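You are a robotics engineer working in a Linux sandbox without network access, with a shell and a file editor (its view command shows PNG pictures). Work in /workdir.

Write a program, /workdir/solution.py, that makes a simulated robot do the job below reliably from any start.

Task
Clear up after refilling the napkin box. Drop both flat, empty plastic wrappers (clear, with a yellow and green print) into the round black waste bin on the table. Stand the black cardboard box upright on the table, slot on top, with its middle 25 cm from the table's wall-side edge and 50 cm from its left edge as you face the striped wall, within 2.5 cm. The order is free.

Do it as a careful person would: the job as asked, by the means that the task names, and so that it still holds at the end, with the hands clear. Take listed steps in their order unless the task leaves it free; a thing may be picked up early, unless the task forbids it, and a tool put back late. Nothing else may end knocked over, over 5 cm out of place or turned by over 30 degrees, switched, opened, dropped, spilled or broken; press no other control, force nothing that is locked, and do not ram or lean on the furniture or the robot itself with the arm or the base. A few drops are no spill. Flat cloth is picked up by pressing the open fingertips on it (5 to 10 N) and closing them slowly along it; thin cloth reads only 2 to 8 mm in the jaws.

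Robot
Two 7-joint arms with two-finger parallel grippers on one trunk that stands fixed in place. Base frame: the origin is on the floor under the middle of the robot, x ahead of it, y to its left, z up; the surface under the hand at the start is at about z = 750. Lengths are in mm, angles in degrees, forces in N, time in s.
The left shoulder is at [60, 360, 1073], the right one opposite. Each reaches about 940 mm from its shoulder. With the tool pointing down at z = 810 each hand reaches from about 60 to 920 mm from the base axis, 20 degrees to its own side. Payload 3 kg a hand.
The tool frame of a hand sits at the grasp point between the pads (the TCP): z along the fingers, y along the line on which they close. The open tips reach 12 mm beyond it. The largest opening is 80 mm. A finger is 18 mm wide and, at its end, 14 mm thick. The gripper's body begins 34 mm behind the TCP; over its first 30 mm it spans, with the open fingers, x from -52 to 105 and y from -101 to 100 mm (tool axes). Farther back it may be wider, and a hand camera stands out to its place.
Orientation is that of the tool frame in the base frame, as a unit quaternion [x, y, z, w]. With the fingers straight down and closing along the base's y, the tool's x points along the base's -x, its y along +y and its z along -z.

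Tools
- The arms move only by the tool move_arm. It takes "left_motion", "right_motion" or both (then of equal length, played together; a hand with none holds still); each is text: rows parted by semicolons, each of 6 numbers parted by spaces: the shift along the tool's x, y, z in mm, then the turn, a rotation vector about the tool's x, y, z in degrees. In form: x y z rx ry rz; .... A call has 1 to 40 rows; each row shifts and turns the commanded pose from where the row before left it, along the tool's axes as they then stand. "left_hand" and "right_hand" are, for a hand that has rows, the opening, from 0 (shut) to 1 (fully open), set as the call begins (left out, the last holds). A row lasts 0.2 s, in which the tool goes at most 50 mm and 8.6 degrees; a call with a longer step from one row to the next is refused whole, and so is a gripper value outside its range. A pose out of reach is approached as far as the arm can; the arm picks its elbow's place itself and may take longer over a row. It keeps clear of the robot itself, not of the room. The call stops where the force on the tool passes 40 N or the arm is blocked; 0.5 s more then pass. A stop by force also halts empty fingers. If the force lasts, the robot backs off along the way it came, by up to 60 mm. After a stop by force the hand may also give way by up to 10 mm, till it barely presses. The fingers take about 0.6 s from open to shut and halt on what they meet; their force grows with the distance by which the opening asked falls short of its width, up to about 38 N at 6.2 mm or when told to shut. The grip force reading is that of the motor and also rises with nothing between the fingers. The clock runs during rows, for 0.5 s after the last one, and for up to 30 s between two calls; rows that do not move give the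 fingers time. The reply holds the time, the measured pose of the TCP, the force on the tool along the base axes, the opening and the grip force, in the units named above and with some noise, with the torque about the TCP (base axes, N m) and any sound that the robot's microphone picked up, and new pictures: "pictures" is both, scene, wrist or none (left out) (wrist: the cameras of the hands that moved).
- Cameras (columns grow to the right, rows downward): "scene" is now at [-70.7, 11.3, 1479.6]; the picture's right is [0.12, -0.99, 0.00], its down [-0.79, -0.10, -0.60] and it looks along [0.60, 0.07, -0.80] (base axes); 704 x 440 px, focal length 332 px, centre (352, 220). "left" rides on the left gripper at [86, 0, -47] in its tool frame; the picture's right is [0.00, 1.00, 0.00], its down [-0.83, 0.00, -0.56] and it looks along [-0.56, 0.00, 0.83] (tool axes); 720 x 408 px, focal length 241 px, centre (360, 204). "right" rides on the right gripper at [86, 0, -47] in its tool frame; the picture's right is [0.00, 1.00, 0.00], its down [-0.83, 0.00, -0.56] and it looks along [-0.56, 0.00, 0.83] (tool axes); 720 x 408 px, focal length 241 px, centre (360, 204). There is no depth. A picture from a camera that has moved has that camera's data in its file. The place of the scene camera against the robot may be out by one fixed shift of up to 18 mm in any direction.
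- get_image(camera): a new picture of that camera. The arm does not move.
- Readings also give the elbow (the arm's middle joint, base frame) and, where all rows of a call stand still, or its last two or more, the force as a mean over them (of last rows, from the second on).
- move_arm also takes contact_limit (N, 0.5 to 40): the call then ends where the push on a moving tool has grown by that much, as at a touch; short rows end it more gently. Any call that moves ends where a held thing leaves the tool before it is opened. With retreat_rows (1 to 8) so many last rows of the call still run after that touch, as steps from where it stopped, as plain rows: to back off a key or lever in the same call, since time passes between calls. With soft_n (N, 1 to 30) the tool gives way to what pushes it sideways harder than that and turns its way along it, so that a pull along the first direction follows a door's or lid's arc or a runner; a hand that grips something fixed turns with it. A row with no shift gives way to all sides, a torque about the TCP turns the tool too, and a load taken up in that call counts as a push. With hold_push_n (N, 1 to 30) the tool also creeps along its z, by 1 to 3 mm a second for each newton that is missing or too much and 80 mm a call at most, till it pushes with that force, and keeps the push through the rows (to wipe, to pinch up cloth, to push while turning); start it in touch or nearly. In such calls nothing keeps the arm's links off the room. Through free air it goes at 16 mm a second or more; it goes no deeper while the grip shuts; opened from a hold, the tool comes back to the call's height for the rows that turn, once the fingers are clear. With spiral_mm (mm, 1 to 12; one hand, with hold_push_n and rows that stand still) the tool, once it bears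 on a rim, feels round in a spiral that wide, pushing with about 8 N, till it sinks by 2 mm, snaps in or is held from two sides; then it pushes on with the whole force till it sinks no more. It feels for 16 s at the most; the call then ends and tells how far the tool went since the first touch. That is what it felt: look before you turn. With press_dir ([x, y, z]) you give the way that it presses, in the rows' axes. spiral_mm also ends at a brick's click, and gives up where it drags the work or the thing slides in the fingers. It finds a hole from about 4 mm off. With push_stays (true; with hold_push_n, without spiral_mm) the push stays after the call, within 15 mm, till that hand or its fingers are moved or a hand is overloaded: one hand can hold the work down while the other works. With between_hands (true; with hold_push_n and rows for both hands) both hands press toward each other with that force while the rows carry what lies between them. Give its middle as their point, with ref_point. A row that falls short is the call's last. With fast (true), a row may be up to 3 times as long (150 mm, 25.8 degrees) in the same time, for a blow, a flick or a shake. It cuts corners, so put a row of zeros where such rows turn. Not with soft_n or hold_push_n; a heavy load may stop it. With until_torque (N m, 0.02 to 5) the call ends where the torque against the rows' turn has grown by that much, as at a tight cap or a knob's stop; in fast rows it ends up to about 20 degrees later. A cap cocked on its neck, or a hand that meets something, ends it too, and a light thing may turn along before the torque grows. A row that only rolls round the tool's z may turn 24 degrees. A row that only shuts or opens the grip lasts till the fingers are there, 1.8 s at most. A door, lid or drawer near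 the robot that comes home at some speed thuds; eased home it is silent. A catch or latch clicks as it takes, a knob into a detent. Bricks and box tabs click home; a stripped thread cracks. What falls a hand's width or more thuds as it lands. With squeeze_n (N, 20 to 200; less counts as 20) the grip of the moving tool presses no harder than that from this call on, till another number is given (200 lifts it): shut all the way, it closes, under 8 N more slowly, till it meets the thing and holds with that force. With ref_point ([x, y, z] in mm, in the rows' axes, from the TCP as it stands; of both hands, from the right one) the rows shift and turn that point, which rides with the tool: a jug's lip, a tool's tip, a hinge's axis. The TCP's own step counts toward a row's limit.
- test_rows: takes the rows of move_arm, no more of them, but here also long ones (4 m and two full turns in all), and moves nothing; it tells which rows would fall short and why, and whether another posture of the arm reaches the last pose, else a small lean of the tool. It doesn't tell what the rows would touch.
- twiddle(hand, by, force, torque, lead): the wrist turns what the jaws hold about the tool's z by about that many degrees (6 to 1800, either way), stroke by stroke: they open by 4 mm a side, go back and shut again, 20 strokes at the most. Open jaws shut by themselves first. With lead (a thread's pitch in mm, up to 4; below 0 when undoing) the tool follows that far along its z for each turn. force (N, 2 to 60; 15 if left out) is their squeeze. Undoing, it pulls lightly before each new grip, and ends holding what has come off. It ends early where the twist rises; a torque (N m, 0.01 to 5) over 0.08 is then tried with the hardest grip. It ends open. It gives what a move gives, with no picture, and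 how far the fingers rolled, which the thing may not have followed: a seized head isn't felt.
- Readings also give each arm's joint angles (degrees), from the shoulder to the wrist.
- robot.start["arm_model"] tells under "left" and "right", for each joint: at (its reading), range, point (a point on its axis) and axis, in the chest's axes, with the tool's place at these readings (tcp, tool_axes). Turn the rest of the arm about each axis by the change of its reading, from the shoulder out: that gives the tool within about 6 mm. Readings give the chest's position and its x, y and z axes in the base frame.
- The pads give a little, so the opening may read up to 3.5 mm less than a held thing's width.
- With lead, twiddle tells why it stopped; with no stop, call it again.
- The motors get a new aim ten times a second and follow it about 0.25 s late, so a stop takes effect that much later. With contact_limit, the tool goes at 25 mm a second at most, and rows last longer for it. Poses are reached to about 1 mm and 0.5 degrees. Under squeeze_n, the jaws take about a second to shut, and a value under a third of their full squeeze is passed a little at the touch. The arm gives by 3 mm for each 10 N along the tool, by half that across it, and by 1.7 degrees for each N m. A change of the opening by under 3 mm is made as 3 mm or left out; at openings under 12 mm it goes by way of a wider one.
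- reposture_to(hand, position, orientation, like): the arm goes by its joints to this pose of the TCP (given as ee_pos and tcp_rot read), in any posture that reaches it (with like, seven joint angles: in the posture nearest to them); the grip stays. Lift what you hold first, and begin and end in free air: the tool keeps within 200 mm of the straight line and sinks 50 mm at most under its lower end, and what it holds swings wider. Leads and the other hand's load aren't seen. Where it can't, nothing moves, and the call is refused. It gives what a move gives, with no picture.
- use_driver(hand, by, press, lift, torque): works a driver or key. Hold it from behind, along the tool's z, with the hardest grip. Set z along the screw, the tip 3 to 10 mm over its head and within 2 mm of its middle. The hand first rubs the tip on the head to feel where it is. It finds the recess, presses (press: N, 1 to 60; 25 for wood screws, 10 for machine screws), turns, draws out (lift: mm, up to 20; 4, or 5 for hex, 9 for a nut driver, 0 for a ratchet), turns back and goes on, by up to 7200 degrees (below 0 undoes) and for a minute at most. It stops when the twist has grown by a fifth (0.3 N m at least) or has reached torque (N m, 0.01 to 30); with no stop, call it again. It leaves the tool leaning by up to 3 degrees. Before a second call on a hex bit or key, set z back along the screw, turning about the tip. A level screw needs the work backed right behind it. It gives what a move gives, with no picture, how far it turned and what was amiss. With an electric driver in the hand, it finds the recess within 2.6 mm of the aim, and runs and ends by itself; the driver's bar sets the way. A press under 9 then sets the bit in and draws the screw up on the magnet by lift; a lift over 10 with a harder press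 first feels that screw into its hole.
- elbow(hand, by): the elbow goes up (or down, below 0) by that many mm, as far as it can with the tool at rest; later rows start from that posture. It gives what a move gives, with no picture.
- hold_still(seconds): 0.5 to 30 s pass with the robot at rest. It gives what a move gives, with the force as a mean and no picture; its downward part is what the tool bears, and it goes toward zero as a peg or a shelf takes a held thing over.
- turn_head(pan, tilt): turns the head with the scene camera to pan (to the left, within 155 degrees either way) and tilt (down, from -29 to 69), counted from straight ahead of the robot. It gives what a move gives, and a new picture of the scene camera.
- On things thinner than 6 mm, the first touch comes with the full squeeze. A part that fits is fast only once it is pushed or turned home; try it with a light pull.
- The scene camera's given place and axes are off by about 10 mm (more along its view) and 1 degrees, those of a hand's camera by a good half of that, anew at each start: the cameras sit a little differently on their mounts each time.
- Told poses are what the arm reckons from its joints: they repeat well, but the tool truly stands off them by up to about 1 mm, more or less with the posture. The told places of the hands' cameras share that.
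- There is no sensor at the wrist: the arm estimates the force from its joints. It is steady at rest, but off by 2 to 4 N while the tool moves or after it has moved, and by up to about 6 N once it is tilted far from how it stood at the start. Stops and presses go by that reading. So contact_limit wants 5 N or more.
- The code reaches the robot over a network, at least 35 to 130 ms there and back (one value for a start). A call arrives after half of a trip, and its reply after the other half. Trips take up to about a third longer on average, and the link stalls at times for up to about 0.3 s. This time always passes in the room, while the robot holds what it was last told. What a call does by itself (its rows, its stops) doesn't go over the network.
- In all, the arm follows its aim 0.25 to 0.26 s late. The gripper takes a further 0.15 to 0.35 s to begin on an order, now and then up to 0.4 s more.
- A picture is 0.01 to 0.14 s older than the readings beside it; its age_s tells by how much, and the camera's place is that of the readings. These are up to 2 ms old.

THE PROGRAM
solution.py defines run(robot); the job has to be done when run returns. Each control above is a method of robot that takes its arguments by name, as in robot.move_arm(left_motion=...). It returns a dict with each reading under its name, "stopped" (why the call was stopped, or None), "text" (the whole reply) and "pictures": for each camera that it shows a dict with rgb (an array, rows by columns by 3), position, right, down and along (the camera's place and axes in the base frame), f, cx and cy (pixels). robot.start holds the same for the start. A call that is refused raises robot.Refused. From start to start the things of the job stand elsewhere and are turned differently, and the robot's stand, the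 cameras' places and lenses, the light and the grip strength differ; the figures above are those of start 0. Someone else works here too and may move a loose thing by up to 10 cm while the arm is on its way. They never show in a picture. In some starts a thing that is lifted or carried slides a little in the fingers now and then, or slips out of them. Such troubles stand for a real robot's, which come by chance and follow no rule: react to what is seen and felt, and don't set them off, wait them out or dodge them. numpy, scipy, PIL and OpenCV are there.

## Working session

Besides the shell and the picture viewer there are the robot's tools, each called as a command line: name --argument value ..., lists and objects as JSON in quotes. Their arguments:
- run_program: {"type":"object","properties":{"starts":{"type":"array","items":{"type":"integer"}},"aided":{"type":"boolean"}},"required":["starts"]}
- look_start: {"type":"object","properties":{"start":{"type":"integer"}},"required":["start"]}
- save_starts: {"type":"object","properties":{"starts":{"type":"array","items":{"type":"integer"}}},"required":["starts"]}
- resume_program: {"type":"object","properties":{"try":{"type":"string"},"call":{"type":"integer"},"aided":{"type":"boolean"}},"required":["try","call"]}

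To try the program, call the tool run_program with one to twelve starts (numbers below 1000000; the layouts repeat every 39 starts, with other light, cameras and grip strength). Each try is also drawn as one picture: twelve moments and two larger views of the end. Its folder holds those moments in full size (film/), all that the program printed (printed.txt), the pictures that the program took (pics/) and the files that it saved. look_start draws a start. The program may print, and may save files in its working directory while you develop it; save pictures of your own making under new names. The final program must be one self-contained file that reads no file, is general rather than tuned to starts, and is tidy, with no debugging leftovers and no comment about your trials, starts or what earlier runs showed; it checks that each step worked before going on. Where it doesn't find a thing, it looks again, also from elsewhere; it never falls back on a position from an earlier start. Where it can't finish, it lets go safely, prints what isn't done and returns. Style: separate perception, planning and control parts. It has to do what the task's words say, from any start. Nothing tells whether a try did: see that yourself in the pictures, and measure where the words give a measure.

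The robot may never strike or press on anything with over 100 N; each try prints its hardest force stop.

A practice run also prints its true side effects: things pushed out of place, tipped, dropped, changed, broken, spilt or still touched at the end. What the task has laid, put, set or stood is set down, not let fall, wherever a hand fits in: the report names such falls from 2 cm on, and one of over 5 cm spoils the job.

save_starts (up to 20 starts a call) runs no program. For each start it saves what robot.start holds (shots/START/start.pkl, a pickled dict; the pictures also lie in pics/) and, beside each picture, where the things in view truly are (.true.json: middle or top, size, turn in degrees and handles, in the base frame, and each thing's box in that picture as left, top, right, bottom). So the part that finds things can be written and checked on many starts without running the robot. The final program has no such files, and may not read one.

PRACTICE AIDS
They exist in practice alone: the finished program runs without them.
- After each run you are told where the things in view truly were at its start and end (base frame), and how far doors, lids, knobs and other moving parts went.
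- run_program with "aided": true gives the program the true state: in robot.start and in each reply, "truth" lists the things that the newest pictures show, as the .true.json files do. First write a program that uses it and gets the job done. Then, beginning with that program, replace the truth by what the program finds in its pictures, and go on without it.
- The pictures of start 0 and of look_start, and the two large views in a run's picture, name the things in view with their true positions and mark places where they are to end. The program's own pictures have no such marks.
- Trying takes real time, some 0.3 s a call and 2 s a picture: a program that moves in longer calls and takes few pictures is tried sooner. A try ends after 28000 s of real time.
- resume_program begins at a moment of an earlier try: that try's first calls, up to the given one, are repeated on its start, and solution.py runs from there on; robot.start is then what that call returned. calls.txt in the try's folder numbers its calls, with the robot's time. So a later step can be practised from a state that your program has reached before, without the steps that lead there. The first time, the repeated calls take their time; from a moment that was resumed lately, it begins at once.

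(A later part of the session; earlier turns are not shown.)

run_program --starts '[1,2,3,4,5,6]' --aided true

```text
start 1: the program ran to its end; ended at 37 s after 16 calls; force stops 0; side effects: none; picture: runs/004_start1/film.png
truly, at the start (base frame, mm): spare 12-napkin pack wrapper middle [411.0, 429.0, 753.0]; waste bin middle [496.0, -213.0, 883.0], turned 92.0 degrees; 36-napkin pack wrapper middle [641.0, 440.0, 759.0]; slotted cardboard box middle [540.0, 58.0, 791.0], turned 0.0 degrees; table top [750.0, 71.0, 750.0], turned -90.0 degrees
truly, at the end (base frame, mm): spare 12-napkin pack wrapper middle [411.0, 429.0, 752.0]; waste bin middle [496.0, -213.0, 883.0], turned 92.0 degrees; 36-napkin pack wrapper middle [640.0, 440.0, 757.0]; slotted cardboard box middle [540.0, 58.0, 791.0], turned 0.0 degrees; table top [750.0, 71.0, 750.0], turned -90.0 degrees; paper napkin middle [930.0, 583.0, 768.0], its own corners [[855.0, 508.0, 768.0], [1005.0, 508.0, 768.0], [1005.0, 658.0, 768.0], [855.0, 658.0, 768.0]], 100% lying open; paper napkin middle [930.0, 583.0, 768.0], its own corners [[854.0, 508.0, 767.0], [1004.0, 508.0, 767.0], [1005.0, 658.0, 767.0], [855.0, 658.0, 767.0]], 100% lying open; paper napkin middle [930.0, 583.0, 769.0], its own corners [[855.0, 509.0, 768.0], [1005.0, 508.0, 768.0], [1006.0, 658.0, 768.0], [856.0, 659.0, 769.0]], 100% lying open; paper napkin middle [930.0, 583.0, 767.0], its own corners [[855.0, 508.0, 767.0], [1005.0, 509.0, 767.0], [1004.0, 659.0, 767.0], [854.0, 658.0, 767.0]], 100% lying open; paper napkin middle [930.0, 583.0, 767.0], its own corners [[855.0, 508.0, 766.0], [1005.0, 507.0, 766.0], [1005.0, 657.0, 766.0], [856.0, 658.0, 767.0]], 100% lying open; paper napkin middle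 [930.0, 583.0, 766.0], its own corners [[854.0, 508.0, 765.0], [1004.0, 507.0, 765.0], [1005.0, 657.0, 765.0], [855.0, 658.0, 765.0]], 100% lying open; paper napkin middle [930.0, 583.0, 766.0], its own corners [[855.0, 508.0, 766.0], [1005.0, 508.0, 766.0], [1005.0, 658.0, 766.0], [855.0, 658.0, 766.0]], 100% lying open; paper napkin middle [930.0, 583.0, 765.0], its own corners [[855.0, 508.0, 765.0], [1005.0, 508.0, 765.0], [1005.0, 658.0, 765.0], [855.0, 658.0, 765.0]], 100% lying open; paper napkin middle [930.0, 583.0, 765.0], its own corners [[855.0, 508.0, 764.0], [1005.0, 507.0, 764.0], [1005.0, 657.0, 764.0], [855.0, 658.0, 764.0]], 100% lying open; paper napkin middle [930.0, 583.0, 764.0], its own corners [[856.0, 508.0, 764.0], [1006.0, 508.0, 764.0], [1005.0, 658.0, 764.0], [855.0, 658.0, 764.0]], 100% lying open; paper napkin middle [930.0, 583.0, 763.0], its own corners [[855.0, 508.0, 763.0], [1005.0, 508.0, 763.0], [1005.0, 658.0, 763.0], [855.0, 658.0, 763.0]], 100% lying open
truly, parts that move: box end flap turns from 0 (shut) to 90 (open) degrees: 0 at the start, 0 to 0 on the way, 0 at the end; tuck tab turns from 0 (shut) to 80 (open) degrees: 3.1 at the start, 3.1 to 3.1 on the way, 3.1 at the end
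tool got q [-5.6, 17.2, -2.0, 160.3, 13.5, 2.6, -21.1] {}
up t 7.9 left [411.1, 428.4, 763.6] F [0.2, -0.5, -1.0] gap 80.0 g 0.1 stop None q [-5.6, 17.2, -2.0, 160.3, 13.5, 2.6, -21.1] {}
pinch t 14.1 left [411.0, 428.4, 763.7] F [0.3, -0.5, -1.5] gap 0.1 g 0.0 stop None q [-5.6, 17.2, -2.1, 160.3, 13.5, 2.6, -21.1] {}
lift t 15.7 left [410.6, 429.6, 859.8] F [1.0, 0.6, -0.8] gap 0.1 g 0.1 stop None q [1.7, -5.3, -13.9, 164.0, -3.6, 21.2, -8.7] {}
RESULT up0 {'name': 'spare 12-napkin pack wrapper', 'centre': [411.0, 429.0, 752.0], 'corners': [[499.0, 343.0, 754.0], [487.0, 523.0, 755.0], [323.0, 513.0, 755.0], [335.0, 333.0, 754.0]], 'top_z': 760.0}
back t 16.9 left [410.7, 428.6, 800.0] F [-0.8, -0.7, 0.1] gap 0.1 g 0.1 stop None q [1.5, 8.7, -10.1, 162.4, 9.7, 9.2, -18.0] {}
 t 18.7 left [410.8, 428.5, 800.0] F [-0.9, -0.5, -0.1] gap 79.3 g 0.0 stop None q [1.6, 8.6, -10.2, 162.4, 9.6, 9.2, -17.9] {}
away t 20.1 left [410.8, 428.4, 949.6] F [-0.3, 1.3, -2.8] gap 79.3 g 0.0 stop None q [1.7, -22.5, -14.0, 161.6, -8.2, 40.4, -5.0] {}
===== 36-napkin pack wrapper up1
above t 22.7 left [642.3, 440.0, 786.0] F [-0.7, -0.5, -0.8] gap 79.3 g 0.1 stop None q [1.6, 34.1, -8.9, 117.6, 10.3, 29.0, -14.9] {}
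touch t 26.0 left [640.9, 440.2, 763.5] F [-0.1, -1.2, -0.5] gap 79.3 g 0.0 stop stopped in row 14 (left hand): the force on the tool changed by as much as was asked; the commanded pose now lies on the row's line, as far along as the tool got q [1.0, 36.9, -8.1, 117.0, 10.9, 26.8, -15.3] {}
up t 27.2 left [640.8, 440.1, 764.5] F [0.2, -1.2, -1.8] gap 79.3 g 0.1 stop None q [1.0, 36.8, -8.2, 117.1, 10.9, 26.9, -15.3] {}
pinch t 30.6 left [640.8, 440.1, 764.5] F [0.1, -1.3, -1.8] gap 0.0 g 22.0 stop None q [1.0, 36.8, -8.2, 117.1, 10.9, 26.9, -15.3] {}
lift t 32.2 left [640.2, 440.0, 859.6] F [0.4, 0.2, -1.1] gap 0.0 g 22.1 stop None q [2.9, 24.5, -10.7, 119.6, 7.5, 36.5, -12.9] {}
RESULT up1 {'name': '36-napkin pack wrapper', 'centre': [640.0, 440.0, 757.0], 'corners': [[731.0, 358.0, 761.0], [730.0, 522.0, 762.0], [551.0, 521.0, 760.0], [552.0, 359.0, 761.0]], 'top_z': 775.0}
back t 33.4 left [641.3, 440.1, 800.4] F [0.6, -0.3, -0.5] gap 0.0 g 22.2 stop None q [1.5, 32.0, -9.0, 118.3, 9.4, 30.3, -14.2] {}
 t 35.2 left [641.5, 440.0, 800.0] F [0.8, -0.4, -0.5] gap 79.6 g 0.1 stop None q [1.5, 32.1, -9.0, 118.3, 9.5, 30.3, -14.3] {}
away t 36.6 left [640.9, 440.7, 950.3] F [0.7, -0.8, -2.1] gap 79.6 g 0.1 stop None q [3.6, 15.1, -11.9, 118.0, 4.2, 47.3, -10.7] {}

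start 2: the program ran to its end; ended at 36 s after 16 calls; force stops 0; side effects: none; picture: runs/004_start2/film.png
truly, at the start (base frame, mm): spare 12-napkin pack wrapper middle [361.0, 379.0, 753.0]; waste bin middle [446.0, -225.0, 883.0], turned 123.0 degrees; 36-napkin pack wrapper middle [591.0, 390.0, 759.0]; slotted cardboard box middle [382.0, 59.0, 791.0], turned 0.0 degrees; table top [700.0, 20.0, 750.0], turned -90.0 degrees
truly, at the end (base frame, mm): spare 12-napkin pack wrapper middle [361.0, 379.0, 752.0]; waste bin middle [446.0, -225.0, 883.0], turned 123.0 degrees; 36-napkin pack wrapper middle [591.0, 352.0, 757.0]; slotted cardboard box middle [382.0, 59.0, 791.0], turned 0.0 degrees; table top [700.0, 20.0, 750.0], turned -90.0 degrees; paper napkin middle [880.0, 533.0, 768.0], its own corners [[805.0, 458.0, 768.0], [955.0, 458.0, 768.0], [955.0, 608.0, 768.0], [805.0, 608.0, 768.0]], 100% lying open; paper napkin middle [880.0, 533.0, 768.0], its own corners [[805.0, 458.0, 767.0], [955.0, 458.0, 767.0], [955.0, 608.0, 767.0], [805.0, 608.0, 767.0]], 100% lying open; paper napkin middle [881.0, 533.0, 769.0], its own corners [[805.0, 459.0, 768.0], [955.0, 457.0, 768.0], [956.0, 607.0, 768.0], [806.0, 609.0, 769.0]], 100% lying open; paper napkin middle [880.0, 533.0, 767.0], its own corners [[805.0, 458.0, 767.0], [955.0, 458.0, 767.0], [955.0, 608.0, 767.0], [805.0, 608.0, 767.0]], 100% lying open; paper napkin middle [880.0, 532.0, 766.0], its own corners [[805.0, 458.0, 765.0], [954.0, 457.0, 765.0], [955.0, 607.0, 765.0], [805.0, 608.0, 765.0]], 100% lying open; paper napkin middle [880.0, 532.0, 765.0], its own corners [[805.0, 458.0, 765.0], [955.0, 457.0, 765.0], [955.0, 607.0, 765.0], [805.0, 608.0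, 765.0]], 100% lying open; paper napkin middle [880.0, 533.0, 764.0], its own corners [[806.0, 457.0, 764.0], [956.0, 458.0, 764.0], [955.0, 608.0, 764.0], [805.0, 607.0, 764.0]], 100% lying open; paper napkin middle [880.0, 533.0, 763.0], its own corners [[805.0, 458.0, 763.0], [955.0, 458.0, 763.0], [955.0, 608.0, 763.0], [805.0, 608.0, 763.0]], 100% lying open; paper napkin middle [880.0, 533.0, 764.0], its own corners [[806.0, 457.0, 763.0], [956.0, 458.0, 763.0], [955.0, 608.0, 763.0], [805.0, 607.0, 763.0]], 100% lying open; paper napkin middle [880.0, 533.0, 763.0], its own corners [[805.0, 458.0, 762.0], [955.0, 458.0, 762.0], [954.0, 608.0, 762.0], [804.0, 608.0, 762.0]], 100% lying open; paper napkin middle [880.0, 533.0, 762.0], its own corners [[805.0, 458.0, 762.0], [955.0, 458.0, 762.0], [955.0, 608.0, 762.0], [805.0, 608.0, 762.0]], 100% lying open
truly, parts that move: box end flap turns from 0 (shut) to 90 (open) degrees: 0 at the start, 0 to 0 on the way, 0 at the end
ol got q [-2.8, 14.5, 6.2, 168.8, 25.7, -3.6, -22.4] {}
up t 8.1 left [359.8, 378.4, 764.2] F [-0.6, 0.5, 0.6] gap 79.9 g 0.1 stop None q [-2.5, 14.2, 5.9, 168.9, 25.7, -3.3, -22.4] {}
pinch t 11.8 left [359.8, 378.4, 764.2] F [-0.6, 0.6, 0.6] gap 0.0 g 24.1 stop None q [-2.5, 14.2, 5.9, 168.9, 25.7, -3.3, -22.4] {}
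lift t 13.5 left [360.7, 379.2, 860.2] F [0.5, 1.6, 0.5] gap 0.0 g 24.6 stop None q [15.8, -14.8, -25.0, 173.3, -17.6, 21.1, 8.0] {}
RESULT up1 {'name': 'spare 12-napkin pack wrapper', 'centre': [361.0, 379.0, 752.0], 'corners': [[449.0, 293.0, 754.0], [438.0, 473.0, 755.0], [273.0, 462.0, 755.0], [285.0, 282.0, 754.0]], 'top_z': 760.0}
back t 15.0 left [361.5, 378.1, 800.0] F [0.6, 1.0, 1.6] gap 0.0 g 23.8 stop None q [23.3, 4.0, -21.6, 171.5, 17.6, 5.1, -15.8] {}
 t 16.6 left [361.5, 378.4, 799.8] F [0.2, 1.2, 1.5] gap 79.7 g 0.1 stop None q [23.3, 4.1, -21.6, 171.5, 17.5, 5.0, -15.6] {}
away t 18.4 left [359.8, 379.1, 950.0] F [0.0, 1.4, 0.4] gap 79.7 g 0.2 stop None q [18.2, -37.3, -26.7, 170.5, -22.4, 45.9, 12.3] {}
===== 36-napkin pack wrapper up0
above t 21.0 left [592.4, 389.3, 785.9] F [0.9, 1.6, 1.5] gap 79.7 g 0.0 stop None q [22.0, 30.4, -22.3, 128.4, 26.5, 25.3, -21.8] {}
touch t 24.5 left [590.6, 389.1, 763.3] F [0.2, 0.3, 0.7] gap 79.7 g 0.0 stop stopped in row 15 (left hand): the force on the tool changed by as much as was asked; the commanded pose now lies on the row's line, as far along as the tool got q [20.0, 33.3, -19.9, 127.6, 28.3, 23.0, -23.1] {}
up t 25.7 left [590.6, 389.1, 763.3] F [0.1, 0.4, 0.9] gap 79.7 g 0.1 stop None q [20.0, 33.3, -19.9, 127.6, 28.3, 23.0, -23.1] {}
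pinch t 29.8 left [590.5, 389.1, 763.5] F [0.0, 0.3, -0.1] gap 0.0 g 30.2 stop None q [19.9, 33.3, -19.8, 127.5, 28.2, 23.5, -23.0] {}
lift t 31.4 left [591.3, 390.1, 859.4] F [0.5, 1.2, -1.0] gap 0.0 g 30.6 stop None q [26.2, 19.8, -28.4, 130.6, 17.3, 33.1, -15.4] {}
RESULT up0 {'name': '36-napkin pack wrapper', 'centre': [591.0, 352.0, 757.0], 'corners': [[682.0, 270.0, 761.0], [680.0, 434.0, 763.0], [502.0, 432.0, 761.0], [503.0, 270.0, 762.0]], 'top_z': 776.0}
back t 32.6 left [590.6, 390.8, 800.6] F [0.0, 0.7, 0.7] gap 0.0 g 30.4 stop None q [21.5, 27.8, -22.5, 129.5, 24.0, 26.3, -20.7] {}
 t 34.2 left [590.5, 390.7, 800.3] F [0.2, 0.9, 0.5] gap 79.9 g 0.0 stop None q [21.5, 27.8, -22.5, 129.5, 24.0, 26.3, -20.7] {}
away t 35.6 left [591.4, 390.1, 950.2] F [0.9, 2.6, -0.8] gap 79.9 g 0.1 stop None q [28.6, 8.0, -32.0, 129.3, 5.9, 44.2, -7.3] {}

start 3: the program ran to its end; ended at 35 s after 16 calls; force stops 0; side effects: none; picture: runs/004_start3/film.png
truly, at the start (base frame, mm): spare 12-napkin pack wrapper middle [361.0, 479.0, 753.0]; waste bin middle [479.0, -210.0, 883.0], turned 86.0 degrees; 36-napkin pack wrapper middle [591.0, 490.0, 759.0]; slotted cardboard box middle [560.0, 219.0, 791.0], turned 0.0 degrees; table top [700.0, 121.0, 750.0], turned -90.0 degrees; artificial rose bunch middle [756.0, 56.0, 879.0], turned -90.0 degrees; tuck tab middle [478.0, 219.0, 829.0], turned to 3.1 degrees (shut 0.0, open 80.0)
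truly, at the end (base frame, mm): spare 12-napkin pack wrapper middle [361.0, 479.0, 752.0]; waste bin middle [479.0, -210.0, 883.0], turned 86.0 degrees; 36-napkin pack wrapper middle [592.0, 489.0, 757.0]; slotted cardboard box middle [560.0, 219.0, 791.0], turned 0.0 degrees; table top [700.0, 121.0, 750.0], turned -90.0 degrees; tuck tab middle [478.0, 219.0, 829.0], turned to 3.1 degrees (shut 0.0, open 80.0); box end flap middle [470.0, 219.0, 792.0], turned to 0.0 degrees (shut 0.0, open 90.0); paper napkin middle [880.0, 633.0, 768.0], its own corners [[805.0, 558.0, 768.0], [955.0, 558.0, 768.0], [955.0, 708.0, 768.0], [805.0, 708.0, 768.0]], 100% lying open; paper napkin middle [880.0, 633.0, 768.0], its own corners [[804.0, 558.0, 767.0], [954.0, 558.0, 767.0], [955.0, 708.0, 767.0], [805.0, 708.0, 767.0]], 100% lying open; paper napkin middle [880.0, 633.0, 769.0], its own corners [[805.0, 559.0, 768.0], [955.0, 558.0, 768.0], [956.0, 708.0, 768.0], [806.0, 709.0, 769.0]], 100% lying open; paper napkin middle [880.0, 633.0, 767.0], its own corners [[805.0, 558.0, 766.0], [955.0, 557.0, 766.0], [955.0, 707.0, 766.0], [806.0, 708.0, 767.0]], 100% lying open; paper napkin middle [880.0, 633.0, 766.0], its own corners [[804.0, 558.0, 765.0], [954.0, 557.0, 765.0], [955.0, 707.0, 765.0], [805.0, 708.0, 765.0]], 100% lying open; paper napkin middle [880.0, 633.0, 765.0], its own corners [[805.0, 558.0, 765.0], [955.0, 558.0, 765.0], [955.0, 708.0, 765.0], [805.0, 708.0, 765.0]], 100% lying open; paper napkin middle [880.0, 633.0, 765.0], its own corners [[805.0, 558.0, 764.0], [955.0, 557.0, 764.0], [955.0, 707.0, 764.0], [805.0, 708.0, 764.0]], 100% lying open; paper napkin middle [880.0, 633.0, 764.0], its own corners [[806.0, 558.0, 764.0], [956.0, 558.0, 764.0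], [955.0, 708.0, 764.0], [805.0, 708.0, 764.0]], 100% lying open; paper napkin middle [880.0, 633.0, 763.0], its own corners [[805.0, 558.0, 763.0], [955.0, 558.0, 763.0], [955.0, 708.0, 763.0], [805.0, 708.0, 763.0]], 100% lying open
truly, parts that move: tuck tab turns from 0 (shut) to 80 (open) degrees: 3.1 at the start, 3.1 to 3.1 on the way, 3.1 at the end; box end flap turns from 0 (shut) to 90 (open) degrees: 0 at the start, 0 to 0 on the way, 0 at the end
 [-15.6, 15.5, 1.2, 165.1, 27.5, -0.7, -41.9] {}
up t 8.1 left [360.8, 479.0, 766.0] F [1.0, -0.5, 0.5] gap 80.1 g 0.1 stop None q [-15.0, 15.0, 0.5, 165.2, 27.3, -0.3, -41.7] {}
pinch t 10.3 left [360.9, 479.0, 766.0] F [1.1, -0.6, 0.4] gap 0.0 g 18.7 stop None q [-15.0, 15.0, 0.5, 165.2, 27.3, -0.3, -41.7] {}
lift t 12.0 left [361.5, 478.5, 859.5] F [-0.3, 0.5, -0.2] gap 0.0 g 18.8 stop None q [1.2, -10.9, -26.6, 169.4, -14.0, 21.1, -11.8] {}
RESULT up2 {'name': 'spare 12-napkin pack wrapper', 'centre': [361.0, 479.0, 752.0], 'corners': [[449.0, 393.0, 755.0], [437.0, 573.0, 755.0], [273.0, 563.0, 755.0], [285.0, 383.0, 754.0]], 'top_z': 760.0}
back t 13.2 left [361.5, 479.4, 800.4] F [-0.4, -0.3, 1.3] gap 0.0 g 19.5 stop None q [5.0, 6.1, -21.1, 167.6, 19.8, 7.1, -35.6] {}
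 t 15.1 left [361.3, 479.3, 800.4] F [-0.7, -0.1, 0.9] gap 79.4 g 0.1 stop None q [5.2, 6.1, -21.4, 167.7, 19.3, 7.0, -35.2] {}
away t 17.4 left [361.6, 478.7, 950.0] F [-0.6, 0.4, 0.3] gap 79.4 g 0.1 stop None q [3.5, -32.0, -29.1, 166.6, -21.6, 44.1, -5.9] {}
===== 36-napkin pack wrapper up3
above t 20.9 left [589.8, 490.7, 785.7] F [0.5, 0.2, 0.8] gap 79.4 g 0.0 stop None q [9.2, 31.3, -20.7, 126.1, 24.0, 26.1, -30.4] {}
touch t 24.2 left [591.3, 489.5, 764.1] F [-0.6, 0.7, 2.2] gap 79.4 g 0.0 stop stopped in row 13 (left hand): the force on the tool changed by as much as was asked; the commanded pose now lies on the row's line, as far along as the tool got q [7.6, 34.4, -18.6, 124.8, 25.5, 24.2, -31.4] {}
up t 25.5 left [591.1, 489.5, 766.9] F [-0.3, 0.2, 1.0] gap 79.4 g 0.0 stop None q [7.9, 34.0, -18.9, 125.0, 25.3, 24.3, -31.2] {}
pinch t 28.4 left [591.2, 489.4, 766.9] F [0.2, 0.8, 1.1] gap 0.0 g 17.0 stop None q [7.8, 34.0, -18.8, 125.0, 25.2, 24.3, -31.5] {}
lift t 30.1 left [591.4, 490.8, 860.2] F [-0.5, 0.1, -2.0] gap 0.0 g 17.3 stop None q [12.5, 21.3, -25.7, 127.5, 16.5, 34.3, -25.2] {}
RESULT up3 {'name': '36-napkin pack wrapper', 'centre': [592.0, 489.0, 757.0], 'corners': [[683.0, 407.0, 761.0], [682.0, 571.0, 762.0], [503.0, 570.0, 760.0], [504.0, 408.0, 762.0]], 'top_z': 775.0}
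back t 31.6 left [591.1, 490.0, 799.5] F [0.3, -0.1, 2.2] gap 0.0 g 16.9 stop None q [8.7, 29.3, -20.7, 126.2, 22.2, 27.9, -29.1] {}
 t 33.4 left [591.0, 490.0, 799.3] F [0.0, -0.4, 2.1] gap 80.1 g 0.0 stop None q [8.6, 29.3, -20.6, 126.3, 22.0, 27.9, -29.5] {}
away t 34.9 left [590.5, 489.3, 950.5] F [-0.5, 0.3, -0.2] gap 80.1 g 0.1 stop None q [15.2, 9.9, -29.1, 126.8, 6.4, 44.6, -18.0] {}

start 4: the program ran to its end; ended at 35 s after 16 calls; force stops 0; side effects: none; picture: runs/004_start4/film.png
truly, at the start (base frame, mm): spare 12-napkin pack wrapper middle [361.0, 379.0, 753.0]; waste bin middle [552.0, -215.0, 883.0], turned -38.0 degrees; 36-napkin pack wrapper middle [591.0, 390.0, 759.0]; slotted cardboard box middle [367.0, 127.0, 791.0], turned 0.0 degrees; table top [700.0, 20.0, 750.0], turned -90.0 degrees
truly, at the end (base frame, mm): spare 12-napkin pack wrapper middle [361.0, 379.0, 752.0]; waste bin middle [552.0, -215.0, 883.0], turned -38.0 degrees; 36-napkin pack wrapper middle [591.0, 391.0, 757.0]; slotted cardboard box middle [367.0, 127.0, 791.0], turned 0.0 degrees; table top [700.0, 20.0, 750.0], turned -90.0 degrees; paper napkin middle [880.0, 533.0, 768.0], its own corners [[805.0, 458.0, 768.0], [955.0, 458.0, 768.0], [955.0, 608.0, 768.0], [805.0, 608.0, 768.0]], 100% lying open; paper napkin middle [880.0, 533.0, 768.0], its own corners [[805.0, 458.0, 767.0], [955.0, 458.0, 767.0], [955.0, 608.0, 767.0], [805.0, 608.0, 767.0]], 100% lying open; paper napkin middle [881.0, 533.0, 769.0], its own corners [[805.0, 459.0, 768.0], [955.0, 457.0, 768.0], [956.0, 607.0, 768.0], [806.0, 609.0, 769.0]], 100% lying open; paper napkin middle [880.0, 533.0, 767.0], its own corners [[805.0, 458.0, 767.0], [955.0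, 458.0, 767.0], [955.0, 608.0, 767.0], [805.0, 608.0, 767.0]], 100% lying open; paper napkin middle [880.0, 533.0, 767.0], its own corners [[805.0, 458.0, 766.0], [955.0, 457.0, 766.0], [956.0, 607.0, 766.0], [806.0, 608.0, 767.0]], 100% lying open; paper napkin middle [880.0, 532.0, 766.0], its own corners [[805.0, 458.0, 765.0], [954.0, 457.0, 765.0], [955.0, 607.0, 765.0], [805.0, 608.0, 765.0]], 100% lying open; paper napkin middle [880.0, 533.0, 766.0], its own corners [[805.0, 458.0, 766.0], [955.0, 458.0, 766.0], [955.0, 608.0, 766.0], [805.0, 608.0, 766.0]], 100% lying open; paper napkin middle [880.0, 532.0, 765.0], its own corners [[805.0, 458.0, 764.0], [955.0, 457.0, 764.0], [955.0, 607.0, 764.0], [805.0, 608.0, 764.0]], 100% lying open; paper napkin middle [880.0, 533.0, 764.0], its own corners [[806.0, 457.0, 764.0], [956.0, 458.0, 764.0], [955.0, 608.0, 764.0], [805.0, 607.0, 764.0]], 100% lying open; paper napkin middle [880.0, 533.0, 763.0], its own corners [[805.0, 458.0, 763.0], [955.0, 458.0, 763.0], [955.0, 608.0, 763.0], [805.0, 608.0, 763.0]], 100% lying open; paper napkin middle [880.0, 533.0, 764.0], its own corners [[806.0, 457.0, 763.0], [956.0, 458.0, 763.0], [955.0, 608.0, 763.0], [805.0, 607.0, 763.0]], 100% lying open
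truly, parts that move: box end flap turns from 0 (shut) to 90 (open) degrees: 0 at the start, 0 to 0 on the way, 0 at the end
14.5, 5.0, 169.2, 18.5, -3.8, -17.1] {}
up t 8.0 left [361.1, 378.4, 766.1] F [1.1, -1.2, 1.3] gap 80.0 g 0.0 stop None q [-3.3, 13.6, 4.8, 169.4, 18.5, -3.2, -17.1] {}
pinch t 11.6 left [361.1, 378.4, 766.1] F [0.9, -1.2, 1.4] gap 0.0 g 24.3 stop None q [-3.3, 13.6, 4.8, 169.4, 18.5, -3.2, -17.1] {}
lift t 13.2 left [360.9, 379.5, 859.6] F [-1.4, 0.0, 0.3] gap 0.0 g 25.6 stop None q [13.9, -14.5, -22.7, 173.5, -15.6, 20.5, 6.5] {}
RESULT up3 {'name': 'spare 12-napkin pack wrapper', 'centre': [361.0, 379.0, 752.0], 'corners': [[449.0, 293.0, 754.0], [437.0, 473.0, 755.0], [273.0, 463.0, 754.0], [285.0, 283.0, 754.0]], 'top_z': 760.0}
back t 14.3 left [360.8, 379.0, 800.2] F [0.4, -0.6, 2.0] gap 0.0 g 25.3 stop None q [19.0, 3.7, -19.0, 171.8, 11.1, 4.9, -11.0] {}
 t 16.1 left [360.7, 378.8, 799.8] F [0.9, -0.4, 0.4] gap 80.0 g 0.1 stop None q [19.2, 3.8, -19.2, 171.8, 10.8, 4.8, -10.7] {}
away t 17.6 left [361.4, 379.1, 949.9] F [-0.2, -0.1, -0.2] gap 80.0 g 0.0 stop None q [13.1, -35.7, -20.5, 170.6, -17.1, 44.6, 8.6] {}
===== 36-napkin pack wrapper up2
above t 20.1 left [591.1, 389.2, 785.5] F [-1.2, -0.1, 1.7] gap 80.0 g 0.0 stop None q [16.4, 29.2, -17.3, 128.9, 20.7, 24.4, -17.7] {}
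touch t 23.5 left [591.3, 390.4, 762.7] F [1.1, -0.3, 2.3] gap 80.0 g 0.1 stop stopped in row 14 (left hand): the force on the tool changed by as much as was asked; the commanded pose now lies on the row's line, as far along as the tool got q [14.7, 32.5, -15.3, 127.9, 22.1, 22.0, -19.0] {}
up t 24.7 left [591.3, 390.4, 764.4] F [0.9, -0.7, 1.3] gap 80.0 g 0.1 stop None q [14.8, 32.2, -15.4, 128.0, 22.1, 22.1, -19.0] {}
pinch t 29.2 left [591.3, 390.4, 764.4] F [0.9, -0.7, 1.2] gap 0.0 g 25.0 stop None q [14.8, 32.2, -15.4, 128.0, 22.1, 22.1, -19.0] {}
lift t 30.9 left [590.3, 390.4, 860.3] F [-0.2, 0.4, -0.6] gap 0.0 g 24.7 stop None q [20.0, 18.5, -22.4, 131.2, 13.0, 32.2, -12.4] {}
RESULT up2 {'name': '36-napkin pack wrapper', 'centre': [591.0, 391.0, 757.0], 'corners': [[682.0, 309.0, 761.0], [681.0, 473.0, 762.0], [502.0, 472.0, 760.0], [503.0, 309.0, 762.0]], 'top_z': 775.0}
back t 32.2 left [591.5, 390.8, 799.7] F [-1.7, 0.6, 1.3] gap 0.0 g 24.4 stop None q [16.4, 27.0, -17.7, 129.5, 18.6, 25.7, -16.4] {}
 t 33.8 left [591.4, 390.3, 799.7] F [-1.0, -0.2, -0.6] gap 79.6 g 0.1 stop None q [16.4, 27.0, -17.7, 129.6, 18.6, 25.7, -16.4] {}
away t 35.2 left [590.8, 389.9, 950.2] F [-0.1, -1.1, -0.5] gap 79.6 g 0.0 stop None q [21.4, 7.2, -24.8, 129.7, 4.3, 43.8, -6.3] {}

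start 5: the program ran to its end; ended at 49 s after 22 calls; force stops 0; side effects: none; picture: runs/004_start5/film.png
truly, at the start (base frame, mm): spare 12-napkin pack wrapper middle [361.0, 429.0, 753.0]; waste bin middle [508.0, -261.0, 883.0], turned -90.0 degrees; 36-napkin pack wrapper middle [591.0, 440.0, 759.0]; slotted cardboard box middle [308.0, -58.0, 791.0], turned 0.0 degrees; table top [700.0, 71.0, 750.0], turned -90.0 degrees
truly, at the end (base frame, mm): spare 12-napkin pack wrapper middle [363.0, 433.0, 757.0]; waste bin middle [508.0, -261.0, 883.0], turned -90.0 degrees; 36-napkin pack wrapper middle [591.0, 434.0, 756.0]; slotted cardboard box middle [308.0, -58.0, 791.0], turned 0.0 degrees; table top [700.0, 71.0, 750.0], turned -90.0 degrees; paper napkin middle [880.0, 583.0, 768.0], its own corners [[805.0, 508.0, 768.0], [955.0, 508.0, 768.0], [955.0, 658.0, 768.0], [805.0, 658.0, 768.0]], 100% lying open; paper napkin middle [880.0, 583.0, 768.0], its own corners [[804.0, 508.0, 767.0], [954.0, 508.0, 767.0], [955.0, 658.0, 767.0], [805.0, 658.0, 767.0]], 100% lying open; paper napkin middle [880.0, 583.0, 769.0], its own corners [[805.0, 509.0, 768.0], [955.0, 508.0, 768.0], [956.0, 658.0, 768.0], [806.0, 659.0, 769.0]], 100% lying open; paper napkin middle [880.0, 583.0, 767.0], its own corners [[805.0, 508.0, 767.0], [955.0, 509.0, 767.0], [954.0, 659.0, 767.0], [804.0, 658.0, 767.0]], 100% lying open; paper napkin middle [880.0, 583.0, 767.0], its own corners [[805.0, 508.0, 766.0], [955.0, 507.0, 766.0], [955.0, 657.0, 766.0], [806.0, 658.0, 767.0]], 100% lying open; paper napkin middle [880.0, 583.0, 766.0], its own corners [[804.0, 508.0, 765.0], [954.0, 507.0, 765.0], [955.0, 657.0, 765.0], [805.0, 658.0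, 765.0]], 100% lying open; paper napkin middle [880.0, 583.0, 766.0], its own corners [[805.0, 508.0, 766.0], [955.0, 508.0, 766.0], [955.0, 658.0, 766.0], [805.0, 658.0, 766.0]], 100% lying open; paper napkin middle [880.0, 583.0, 765.0], its own corners [[805.0, 508.0, 765.0], [955.0, 508.0, 765.0], [955.0, 658.0, 765.0], [805.0, 658.0, 765.0]], 100% lying open; paper napkin middle [880.0, 583.0, 765.0], its own corners [[805.0, 508.0, 764.0], [955.0, 507.0, 764.0], [955.0, 657.0, 764.0], [805.0, 658.0, 764.0]], 100% lying open; paper napkin middle [880.0, 583.0, 764.0], its own corners [[806.0, 508.0, 764.0], [956.0, 508.0, 764.0], [955.0, 658.0, 764.0], [805.0, 658.0, 764.0]], 100% lying open; paper napkin middle [880.0, 583.0, 763.0], its own corners [[805.0, 508.0, 763.0], [955.0, 508.0, 763.0], [955.0, 658.0, 763.0], [805.0, 658.0, 763.0]], 100% lying open
e q [-12.1, 14.6, 3.6, 168.3, 16.2, -3.1, -24.9] {}
step t 15.8 left [360.2, 428.5, 763.6] F [-1.5, 0.8, 4.2] gap 15.6 g 0.3 stop None q [-12.2, 14.7, 3.7, 168.3, 16.2, -3.3, -24.9] {}
step t 17.7 left [360.0, 428.3, 763.7] F [-2.5, 2.5, 1.3] gap 8.5 g 0.0 stop None q [-12.2, 14.6, 3.7, 168.4, 16.2, -3.3, -24.9] {}
step t 23.2 left [360.2, 428.2, 763.6] F [-2.0, 2.6, 1.6] gap 1.8 g 14.9 stop None q [-12.1, 14.6, 3.6, 168.4, 16.2, -3.2, -24.9] {}
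lift t 24.9 left [361.0, 429.5, 858.8] F [-0.1, 1.4, -1.0] gap 1.8 g 15.1 stop None q [0.3, -12.6, -16.5, 172.3, -10.4, 20.2, -5.7] {}
RESULT step {'name': 'spare 12-napkin pack wrapper', 'centre': [362.0, 430.0, 839.0], 'corners': [[436.0, 356.0, 843.0], [436.0, 505.0, 842.0], [284.0, 501.0, 825.0], [292.0, 352.0, 844.0]], 'top_z': 862.0}
back t 26.2 left [361.7, 428.9, 800.1] F [-0.9, 2.7, 1.9] gap 1.8 g 14.4 stop None q [4.5, 4.4, -13.9, 170.5, 11.9, 5.4, -21.3] {}
 t 28.2 left [361.5, 428.9, 800.1] F [-0.9, 3.0, 1.9] gap 79.5 g 0.0 stop None q [4.6, 4.4, -14.0, 170.5, 11.7, 5.3, -21.1] {}
away t 29.7 left [360.7, 429.2, 949.9] F [0.6, 1.7, 1.0] gap 79.5 g 0.1 stop None q [1.8, -33.7, -17.9, 169.6, -14.3, 43.6, -2.8] {}
===== 36-napkin pack wrapper hold3
above t 32.2 left [591.2, 440.3, 786.0] F [-1.6, 0.7, 1.0] gap 79.5 g 0.2 stop None q [5.1, 29.0, -12.2, 128.1, 14.5, 24.3, -18.9] {}
touch t 35.5 left [591.3, 439.9, 763.5] F [-0.8, 2.8, 3.8] gap 79.5 g 0.0 stop stopped in row 14 (left hand): the force on the tool changed by as much as was asked; the commanded pose now lies on the row's line, as far along as the tool got q [4.1, 32.1, -10.8, 127.3, 15.6, 21.8, -19.6] {}
pinch t 42.0 left [591.4, 440.0, 763.4] F [-0.8, 2.9, 4.5] gap 0.0 g 0.2 stop None q [4.1, 32.1, -10.8, 127.2, 15.5, 21.8, -19.6] {}
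lift t 43.6 left [590.3, 440.3, 858.8] F [0.2, 1.9, 0.4] gap 0.0 g 0.1 stop None q [7.7, 18.6, -15.7, 130.2, 9.2, 32.3, -15.1] {}
RESULT hold3 {'name': '36-napkin pack wrapper', 'centre': [591.0, 434.0, 756.0], 'corners': [[682.0, 353.0, 761.0], [680.0, 517.0, 763.0], [502.0, 515.0, 761.0], [503.0, 353.0, 761.0]], 'top_z': 776.0}
back t 45.0 left [590.6, 440.3, 800.3] F [-1.5, 1.9, 1.4] gap 0.0 g 0.0 stop None q [5.4, 26.7, -12.7, 128.8, 13.1, 25.7, -17.4] {}
 t 46.7 left [590.6, 440.1, 800.5] F [-1.5, 1.8, 1.3] gap 79.6 g 0.2 stop None q [5.4, 26.7, -12.7, 128.8, 13.1, 25.7, -17.4] {}
away t 48.8 left [591.9, 439.4, 949.7] F [-0.4, 2.8, 2.0] gap 79.6 g 0.1 stop None q [8.8, 7.9, -17.4, 128.5, 3.4, 43.9, -10.9] {}

start 6: the program ran to its end; ended at 50 s after 22 calls; force stops 0; side effects: none; picture: runs/004_start6/film.png
truly, at the start (base frame, mm): spare 12-napkin pack wrapper middle [361.0, 479.0, 753.0]; waste bin middle [454.0, -130.0, 883.0], turned 171.0 degrees; 36-napkin pack wrapper middle [591.0, 490.0, 759.0]; slotted cardboard box middle [427.0, 107.0, 791.0], turned 0.0 degrees; table top [700.0, 120.0, 750.0], turned -90.0 degrees
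truly, at the end (base frame, mm): spare 12-napkin pack wrapper middle [363.0, 466.0, 757.0]; waste bin middle [454.0, -130.0, 883.0], turned 171.0 degrees; 36-napkin pack wrapper middle [590.0, 489.0, 764.0]; slotted cardboard box middle [427.0, 107.0, 791.0], turned 0.0 degrees; table top [700.0, 120.0, 750.0], turned -90.0 degrees; paper napkin middle [880.0, 633.0, 768.0], its own corners [[805.0, 558.0, 768.0], [955.0, 558.0, 768.0], [955.0, 708.0, 768.0], [805.0, 708.0, 768.0]], 100% lying open; paper napkin middle [881.0, 633.0, 769.0], its own corners [[805.0, 559.0, 768.0], [955.0, 557.0, 768.0], [956.0, 707.0, 768.0], [806.0, 709.0, 769.0]], 100% lying open; paper napkin middle [880.0, 633.0, 767.0], its own corners [[805.0, 558.0, 767.0], [955.0, 558.0, 767.0], [955.0, 708.0, 767.0], [805.0, 708.0, 767.0]], 100% lying open; paper napkin middle [880.0, 633.0, 766.0], its own corners [[805.0, 558.0, 766.0], [955.0, 558.0, 766.0], [955.0, 708.0, 766.0], [805.0, 708.0, 766.0]], 100% lying open; paper napkin middle [880.0, 632.0, 765.0], its own corners [[805.0, 558.0, 765.0], [955.0, 557.0, 765.0], [955.0, 707.0, 765.0], [805.0, 708.0, 765.0]], 100% lying open; paper napkin middle [880.0, 633.0, 764.0], its own corners [[806.0, 557.0, 764.0], [956.0, 558.0, 764.0], [955.0, 708.0, 764.0], [805.0, 707.0, 764.0]], 100% lying open; paper napkin middle [880.0, 633.0, 763.0], its own corners [[805.0, 558.0, 763.0], [955.0, 558.0, 763.0], [955.0, 708.0, 763.0], [805.0, 708.0, 763.0]], 100% lying open; paper napkin middle [880.0, 633.0, 764.0], its own corners [[806.0, 557.0, 763.0], [956.0, 558.0, 763.0], [955.0, 708.0, 763.0], [805.0, 707.0, 763.0]], 100% lying open; paper napkin middle [880.0, 633.0, 763.0], its own corners [[805.0, 558.0, 762.0], [955.0, 558.0, 762.0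], [954.0, 708.0, 762.0], [804.0, 708.0, 762.0]], 100% lying open; paper napkin middle [880.0, 633.0, 762.0], its own corners [[805.0, 558.0, 762.0], [955.0, 558.0, 762.0], [955.0, 708.0, 762.0], [805.0, 708.0, 762.0]], 100% lying open; paper napkin middle [880.0, 632.0, 762.0], its own corners [[806.0, 557.0, 761.0], [956.0, 558.0, 761.0], [955.0, 708.0, 761.0], [805.0, 707.0, 761.0]], 100% lying open
truly, parts that move: box end flap turns from 0 (shut) to 90 (open) degrees: 0 at the start, 0 to 0 on the way, 0 at the end; tuck tab turns from 0 (shut) to 80 (open) degrees: 3.1 at the start, 3.1 to 3.1 on the way, 3.1 at the end
3, 950.5] F [-0.5, 0.8, 0.7] gap 79.8 g 0.0 stop None q [-0.6, -30.7, -24.4, 166.5, -17.9, 43.4, -8.7] {}
===== 36-napkin pack wrapper step
above t 21.8 left [590.9, 488.9, 785.2] F [-0.1, 0.6, 0.7] gap 79.8 g 0.0 stop None q [3.7, 30.4, -15.6, 126.2, 18.5, 25.5, -26.7] {}
touch t 25.3 left [590.5, 490.5, 763.8] F [-0.9, -0.1, 1.0] gap 79.8 g 0.0 stop stopped in row 14 (left hand): the force on the tool changed by as much as was asked; the commanded pose now lies on the row's line, as far along as the tool got q [2.3, 33.5, -14.1, 125.1, 19.7, 23.4, -27.7] {}
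step t 27.7 left [590.9, 490.1, 763.6] F [-1.2, -0.5, 4.9] gap 69.4 g 0.1 stop None q [2.3, 33.5, -13.9, 125.3, 19.8, 22.9, -27.8] {}
step t 28.7 left [591.3, 490.3, 763.6] F [-2.1, -0.2, 5.3] gap 59.4 g 0.1 stop None q [2.3, 33.6, -14.0, 125.1, 19.7, 23.2, -27.6] {}
step t 30.3 left [591.1, 490.3, 763.6] F [-2.0, -0.1, 5.1] gap 52.2 g 0.9 stop None q [2.2, 33.5, -13.9, 125.2, 19.7, 23.0, -27.7] {}
step t 31.7 left [590.8, 490.3, 763.6] F [-1.9, -0.5, 5.8] gap 42.2 g 0.3 stop None q [2.3, 33.5, -14.0, 125.2, 19.6, 23.2, -27.6] {}
step t 37.4 left [590.5, 490.4, 763.8] F [-1.7, -0.9, 5.0] gap 35.5 g 0.0 stop None q [2.2, 33.5, -13.9, 125.3, 19.6, 23.0, -27.7] {}
step t 39.0 left [590.6, 490.4, 763.8] F [-1.3, -1.0, 4.8] gap 25.6 g 0.1 stop None q [2.1, 33.5, -13.9, 125.3, 19.6, 23.0, -27.7] {}
step t 40.2 left [590.7, 490.5, 763.8] F [-1.3, -0.9, 4.8] gap 15.8 g 0.2 stop None q [2.1, 33.5, -13.8, 125.3, 19.7, 23.0, -27.7] {}
step t 41.8 left [590.8, 490.5, 763.8] F [-1.2, -0.9, 4.8] gap 9.4 g 0.1 stop None q [2.1, 33.5, -13.8, 125.3, 19.7, 23.0, -27.7] {}
step t 43.5 left [590.7, 490.5, 763.8] F [-1.4, -0.4, 4.8] gap 1.9 g 26.7 stop None q [2.2, 33.5, -13.9, 125.2, 19.5, 23.3, -27.6] {}
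lift t 45.2 left [590.7, 489.5, 857.8] F [-0.6, -0.7, 0.8] gap 1.9 g 26.4 stop None q [6.5, 20.5, -19.6, 127.9, 12.2, 33.3, -22.3] {}
RESULT step {'name': '36-napkin pack wrapper', 'centre': [590.0, 492.0, 848.0], 'corners': [[665.0, 554.0, 851.0], [518.0, 557.0, 849.0], [511.0, 436.0, 836.0], [666.0, 428.0, 838.0]], 'top_z': 880.0}
back t 46.4 left [591.8, 490.2, 800.4] F [-0.9, -0.3, 1.8] gap 1.9 g 27.0 stop None q [3.6, 28.3, -15.9, 126.5, 16.6, 27.0, -25.4] {}
 t 48.4 left [591.5, 490.0, 800.3] F [-1.0, 0.2, 1.6] gap 79.9 g 0.0 stop None q [3.7, 28.3, -15.9, 126.6, 16.6, 27.0, -25.3] {}
away t 49.8 left [590.4, 490.8, 949.7] F [-0.3, 0.0, 0.9] gap 79.9 g 0.1 stop None q [8.0, 9.4, -22.0, 126.7, 5.0, 44.5, -17.2] {}
```

```bash
cd /workdir; for d in $(ls -d runs/* | tail -6); do echo $d; grep -E '^(=====|touch|up|pinch|step|lift|RESULT)' $d/printed.txt | sed -e 's/ q \[.*//' -e 's/(left hand): //' -e 's/the force on the tool//' -e 's/; the commanded.*//' -e "s/'corners.*top/top/" | cut -c1-170; done
```

```text
runs/004_start1
===== spare 12-napkin pack wrapper up0
touch t 6.8 left [411.0, 428.4, 763.6] F [0.1, -0.4, -0.5] gap 80.0 g 0.1 stop stopped in row 14  changed by as much as was asked
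up t 7.9 left [411.1, 428.4, 763.6] F [0.2, -0.5, -1.0] gap 80.0 g 0.1 stop None
pinch t 14.1 left [411.0, 428.4, 763.7] F [0.3, -0.5, -1.5] gap 0.1 g 0.0 stop None
lift t 15.7 left [410.6, 429.6, 859.8] F [1.0, 0.6, -0.8] gap 0.1 g 0.1 stop None
RESULT up0 {'name': 'spare 12-napkin pack wrapper', 'centre': [411.0, 429.0, 752.0], top_z': 760.0}
===== 36-napkin pack wrapper up1
touch t 26.0 left [640.9, 440.2, 763.5] F [-0.1, -1.2, -0.5] gap 79.3 g 0.0 stop stopped in row 14  changed by as much as was asked
up t 27.2 left [640.8, 440.1, 764.5] F [0.2, -1.2, -1.8] gap 79.3 g 0.1 stop None
pinch t 30.6 left [640.8, 440.1, 764.5] F [0.1, -1.3, -1.8] gap 0.0 g 22.0 stop None
lift t 32.2 left [640.2, 440.0, 859.6] F [0.4, 0.2, -1.1] gap 0.0 g 22.1 stop None
RESULT up1 {'name': '36-napkin pack wrapper', 'centre': [640.0, 440.0, 757.0], top_z': 775.0}
runs/004_start2
===== spare 12-napkin pack wrapper up1
touch t 6.9 left [359.9, 378.5, 763.4] F [-0.7, 0.7, 2.4] gap 79.9 g 0.0 stop stopped in row 13  changed by as much as was asked
up t 8.1 left [359.8, 378.4, 764.2] F [-0.6, 0.5, 0.6] gap 79.9 g 0.1 stop None
pinch t 11.8 left [359.8, 378.4, 764.2] F [-0.6, 0.6, 0.6] gap 0.0 g 24.1 stop None
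lift t 13.5 left [360.7, 379.2, 860.2] F [0.5, 1.6, 0.5] gap 0.0 g 24.6 stop None
RESULT up1 {'name': 'spare 12-napkin pack wrapper', 'centre': [361.0, 379.0, 752.0], top_z': 760.0}
===== 36-napkin pack wrapper up0
touch t 24.5 left [590.6, 389.1, 763.3] F [0.2, 0.3, 0.7] gap 79.7 g 0.0 stop stopped in row 15  changed by as much as was asked
up t 25.7 left [590.6, 389.1, 763.3] F [0.1, 0.4, 0.9] gap 79.7 g 0.1 stop None
pinch t 29.8 left [590.5, 389.1, 763.5] F [0.0, 0.3, -0.1] gap 0.0 g 30.2 stop None
lift t 31.4 left [591.3, 390.1, 859.4] F [0.5, 1.2, -1.0] gap 0.0 g 30.6 stop None
RESULT up0 {'name': '36-napkin pack wrapper', 'centre': [591.0, 352.0, 757.0], top_z': 776.0}
runs/004_start3
===== spare 12-napkin pack wrapper up2
touch t 6.8 left [361.0, 478.9, 763.7] F [0.3, -0.2, 2.6] gap 80.1 g 0.0 stop stopped in row 13  changed by as much as was asked
up t 8.1 left [360.8, 479.0, 766.0] F [1.0, -0.5, 0.5] gap 80.1 g 0.1 stop None
pinch t 10.3 left [360.9, 479.0, 766.0] F [1.1, -0.6, 0.4] gap 0.0 g 18.7 stop None
lift t 12.0 left [361.5, 478.5, 859.5] F [-0.3, 0.5, -0.2] gap 0.0 g 18.8 stop None
RESULT up2 {'name': 'spare 12-napkin pack wrapper', 'centre': [361.0, 479.0, 752.0], top_z': 760.0}
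===== 36-napkin pack wrapper up3
touch t 24.2 left [591.3, 489.5, 764.1] F [-0.6, 0.7, 2.2] gap 79.4 g 0.0 stop stopped in row 13  changed by as much as was asked
up t 25.5 left [591.1, 489.5, 766.9] F [-0.3, 0.2, 1.0] gap 79.4 g 0.0 stop None
pinch t 28.4 left [591.2, 489.4, 766.9] F [0.2, 0.8, 1.1] gap 0.0 g 17.0 stop None
lift t 30.1 left [591.4, 490.8, 860.2] F [-0.5, 0.1, -2.0] gap 0.0 g 17.3 stop None
RESULT up3 {'name': '36-napkin pack wrapper', 'centre': [592.0, 489.0, 757.0], top_z': 775.0}
runs/004_start4
===== spare 12-napkin pack wrapper up3
touch t 6.9 left [361.2, 378.3, 763.1] F [0.1, -0.5, 1.0] gap 80.0 g 0.2 stop stopped in row 14  changed by as much as was asked
up t 8.0 left [361.1, 378.4, 766.1] F [1.1, -1.2, 1.3] gap 80.0 g 0.0 stop None
pinch t 11.6 left [361.1, 378.4, 766.1] F [0.9, -1.2, 1.4] gap 0.0 g 24.3 stop None
lift t 13.2 left [360.9, 379.5, 859.6] F [-1.4, 0.0, 0.3] gap 0.0 g 25.6 stop None
RESULT up3 {'name': 'spare 12-napkin pack wrapper', 'centre': [361.0, 379.0, 752.0], top_z': 760.0}
===== 36-napkin pack wrapper up2
touch t 23.5 left [591.3, 390.4, 762.7] F [1.1, -0.3, 2.3] gap 80.0 g 0.1 stop stopped in row 14  changed by as much as was asked
up t 24.7 left [591.3, 390.4, 764.4] F [0.9, -0.7, 1.3] gap 80.0 g 0.1 stop None
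pinch t 29.2 left [591.3, 390.4, 764.4] F [0.9, -0.7, 1.2] gap 0.0 g 25.0 stop None
lift t 30.9 left [590.3, 390.4, 860.3] F [-0.2, 0.4, -0.6] gap 0.0 g 24.7 stop None
RESULT up2 {'name': '36-napkin pack wrapper', 'centre': [591.0, 391.0, 757.0], top_z': 775.0}
runs/004_start5
===== spare 12-napkin pack wrapper step
touch t 6.9 left [359.9, 428.1, 763.6] F [-0.7, 2.3, 0.4] gap 80.0 g 0.1 stop stopped in row 13  changed by as much as was asked
step t 8.1 left [360.0, 427.9, 763.8] F [0.2, 2.3, 1.5] gap 70.0 g 0.2 stop None
step t 9.2 left [360.2, 428.8, 763.5] F [-2.0, 0.9, 6.0] gap 61.9 g 0.3 stop None
step t 10.4 left [360.1, 428.8, 763.6] F [-1.2, 0.9, 2.7] gap 52.0 g 0.1 stop None
step t 12.3 left [359.9, 428.6, 763.7] F [-1.6, 1.4, 1.4] gap 42.1 g 0.1 stop None
step t 13.0 left [360.0, 428.5, 763.6] F [-2.0, 1.4, 4.6] gap 35.2 g 0.3 stop None
step t 14.2 left [360.0, 428.5, 763.7] F [-1.7, 1.9, 2.3] gap 25.3 g 0.0 stop None
step t 15.8 left [360.2, 428.5, 763.6] F [-1.5, 0.8, 4.2] gap 15.6 g 0.3 stop None
step t 17.7 left [360.0, 428.3, 763.7] F [-2.5, 2.5, 1.3] gap 8.5 g 0.0 stop None
step t 23.2 left [360.2, 428.2, 763.6] F [-2.0, 2.6, 1.6] gap 1.8 g 14.9 stop None
lift t 24.9 left [361.0, 429.5, 858.8] F [-0.1, 1.4, -1.0] gap 1.8 g 15.1 stop None
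RESULT step {'name': 'spare 12-napkin pack wrapper', 'centre': [362.0, 430.0, 839.0], top_z': 862.0}
===== 36-napkin pack wrapper hold3
touch t 35.5 left [591.3, 439.9, 763.5] F [-0.8, 2.8, 3.8] gap 79.5 g 0.0 stop stopped in row 14  changed by as much as was asked
pinch t 42.0 left [591.4, 440.0, 763.4] F [-0.8, 2.9, 4.5] gap 0.0 g 0.2 stop None
lift t 43.6 left [590.3, 440.3, 858.8] F [0.2, 1.9, 0.4] gap 0.0 g 0.1 stop None
RESULT hold3 {'name': '36-napkin pack wrapper', 'centre': [591.0, 434.0, 756.0], top_z': 776.0}
runs/004_start6
===== spare 12-napkin pack wrapper hold3
touch t 6.7 left [361.0, 479.0, 763.4] F [-1.2, 0.1, 2.3] gap 80.0 g 0.0 stop stopped in row 14  changed by as much as was asked
pinch t 11.3 left [361.4, 479.2, 763.6] F [-0.6, 0.0, 1.4] gap 1.8 g 27.4 stop None
lift t 12.9 left [360.3, 479.6, 859.5] F [-0.9, 0.1, -0.1] gap 1.8 g 27.0 stop None
RESULT hold3 {'name': 'spare 12-napkin pack wrapper', 'centre': [360.0, 478.0, 839.0], top_z': 867.0}
===== 36-napkin pack wrapper step
touch t 25.3 left [590.5, 490.5, 763.8] F [-0.9, -0.1, 1.0] gap 79.8 g 0.0 stop stopped in row 14  changed by as much as was asked
step t 27.7 left [590.9, 490.1, 763.6] F [-1.2, -0.5, 4.9] gap 69.4 g 0.1 stop None
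step t 28.7 left [591.3, 490.3, 763.6] F [-2.1, -0.2, 5.3] gap 59.4 g 0.1 stop None
step t 30.3 left [591.1, 490.3, 763.6] F [-2.0, -0.1, 5.1] gap 52.2 g 0.9 stop None
step t 31.7 left [590.8, 490.3, 763.6] F [-1.9, -0.5, 5.8] gap 42.2 g 0.3 stop None
step t 37.4 left [590.5, 490.4, 763.8] F [-1.7, -0.9, 5.0] gap 35.5 g 0.0 stop None
step t 39.0 left [590.6, 490.4, 763.8] F [-1.3, -1.0, 4.8] gap 25.6 g 0.1 stop None
step t 40.2 left [590.7, 490.5, 763.8] F [-1.3, -0.9, 4.8] gap 15.8 g 0.2 stop None
step t 41.8 left [590.8, 490.5, 763.8] F [-1.2, -0.9, 4.8] gap 9.4 g 0.1 stop None
step t 43.5 left [590.7, 490.5, 763.8] F [-1.4, -0.4, 4.8] gap 1.9 g 26.7 stop None
lift t 45.2 left [590.7, 489.5, 857.8] F [-0.6, -0.7, 0.8] gap 1.9 g 26.4 stop None
RESULT step {'name': '36-napkin pack wrapper', 'centre': [590.0, 492.0, 848.0], top_z': 880.0}
```

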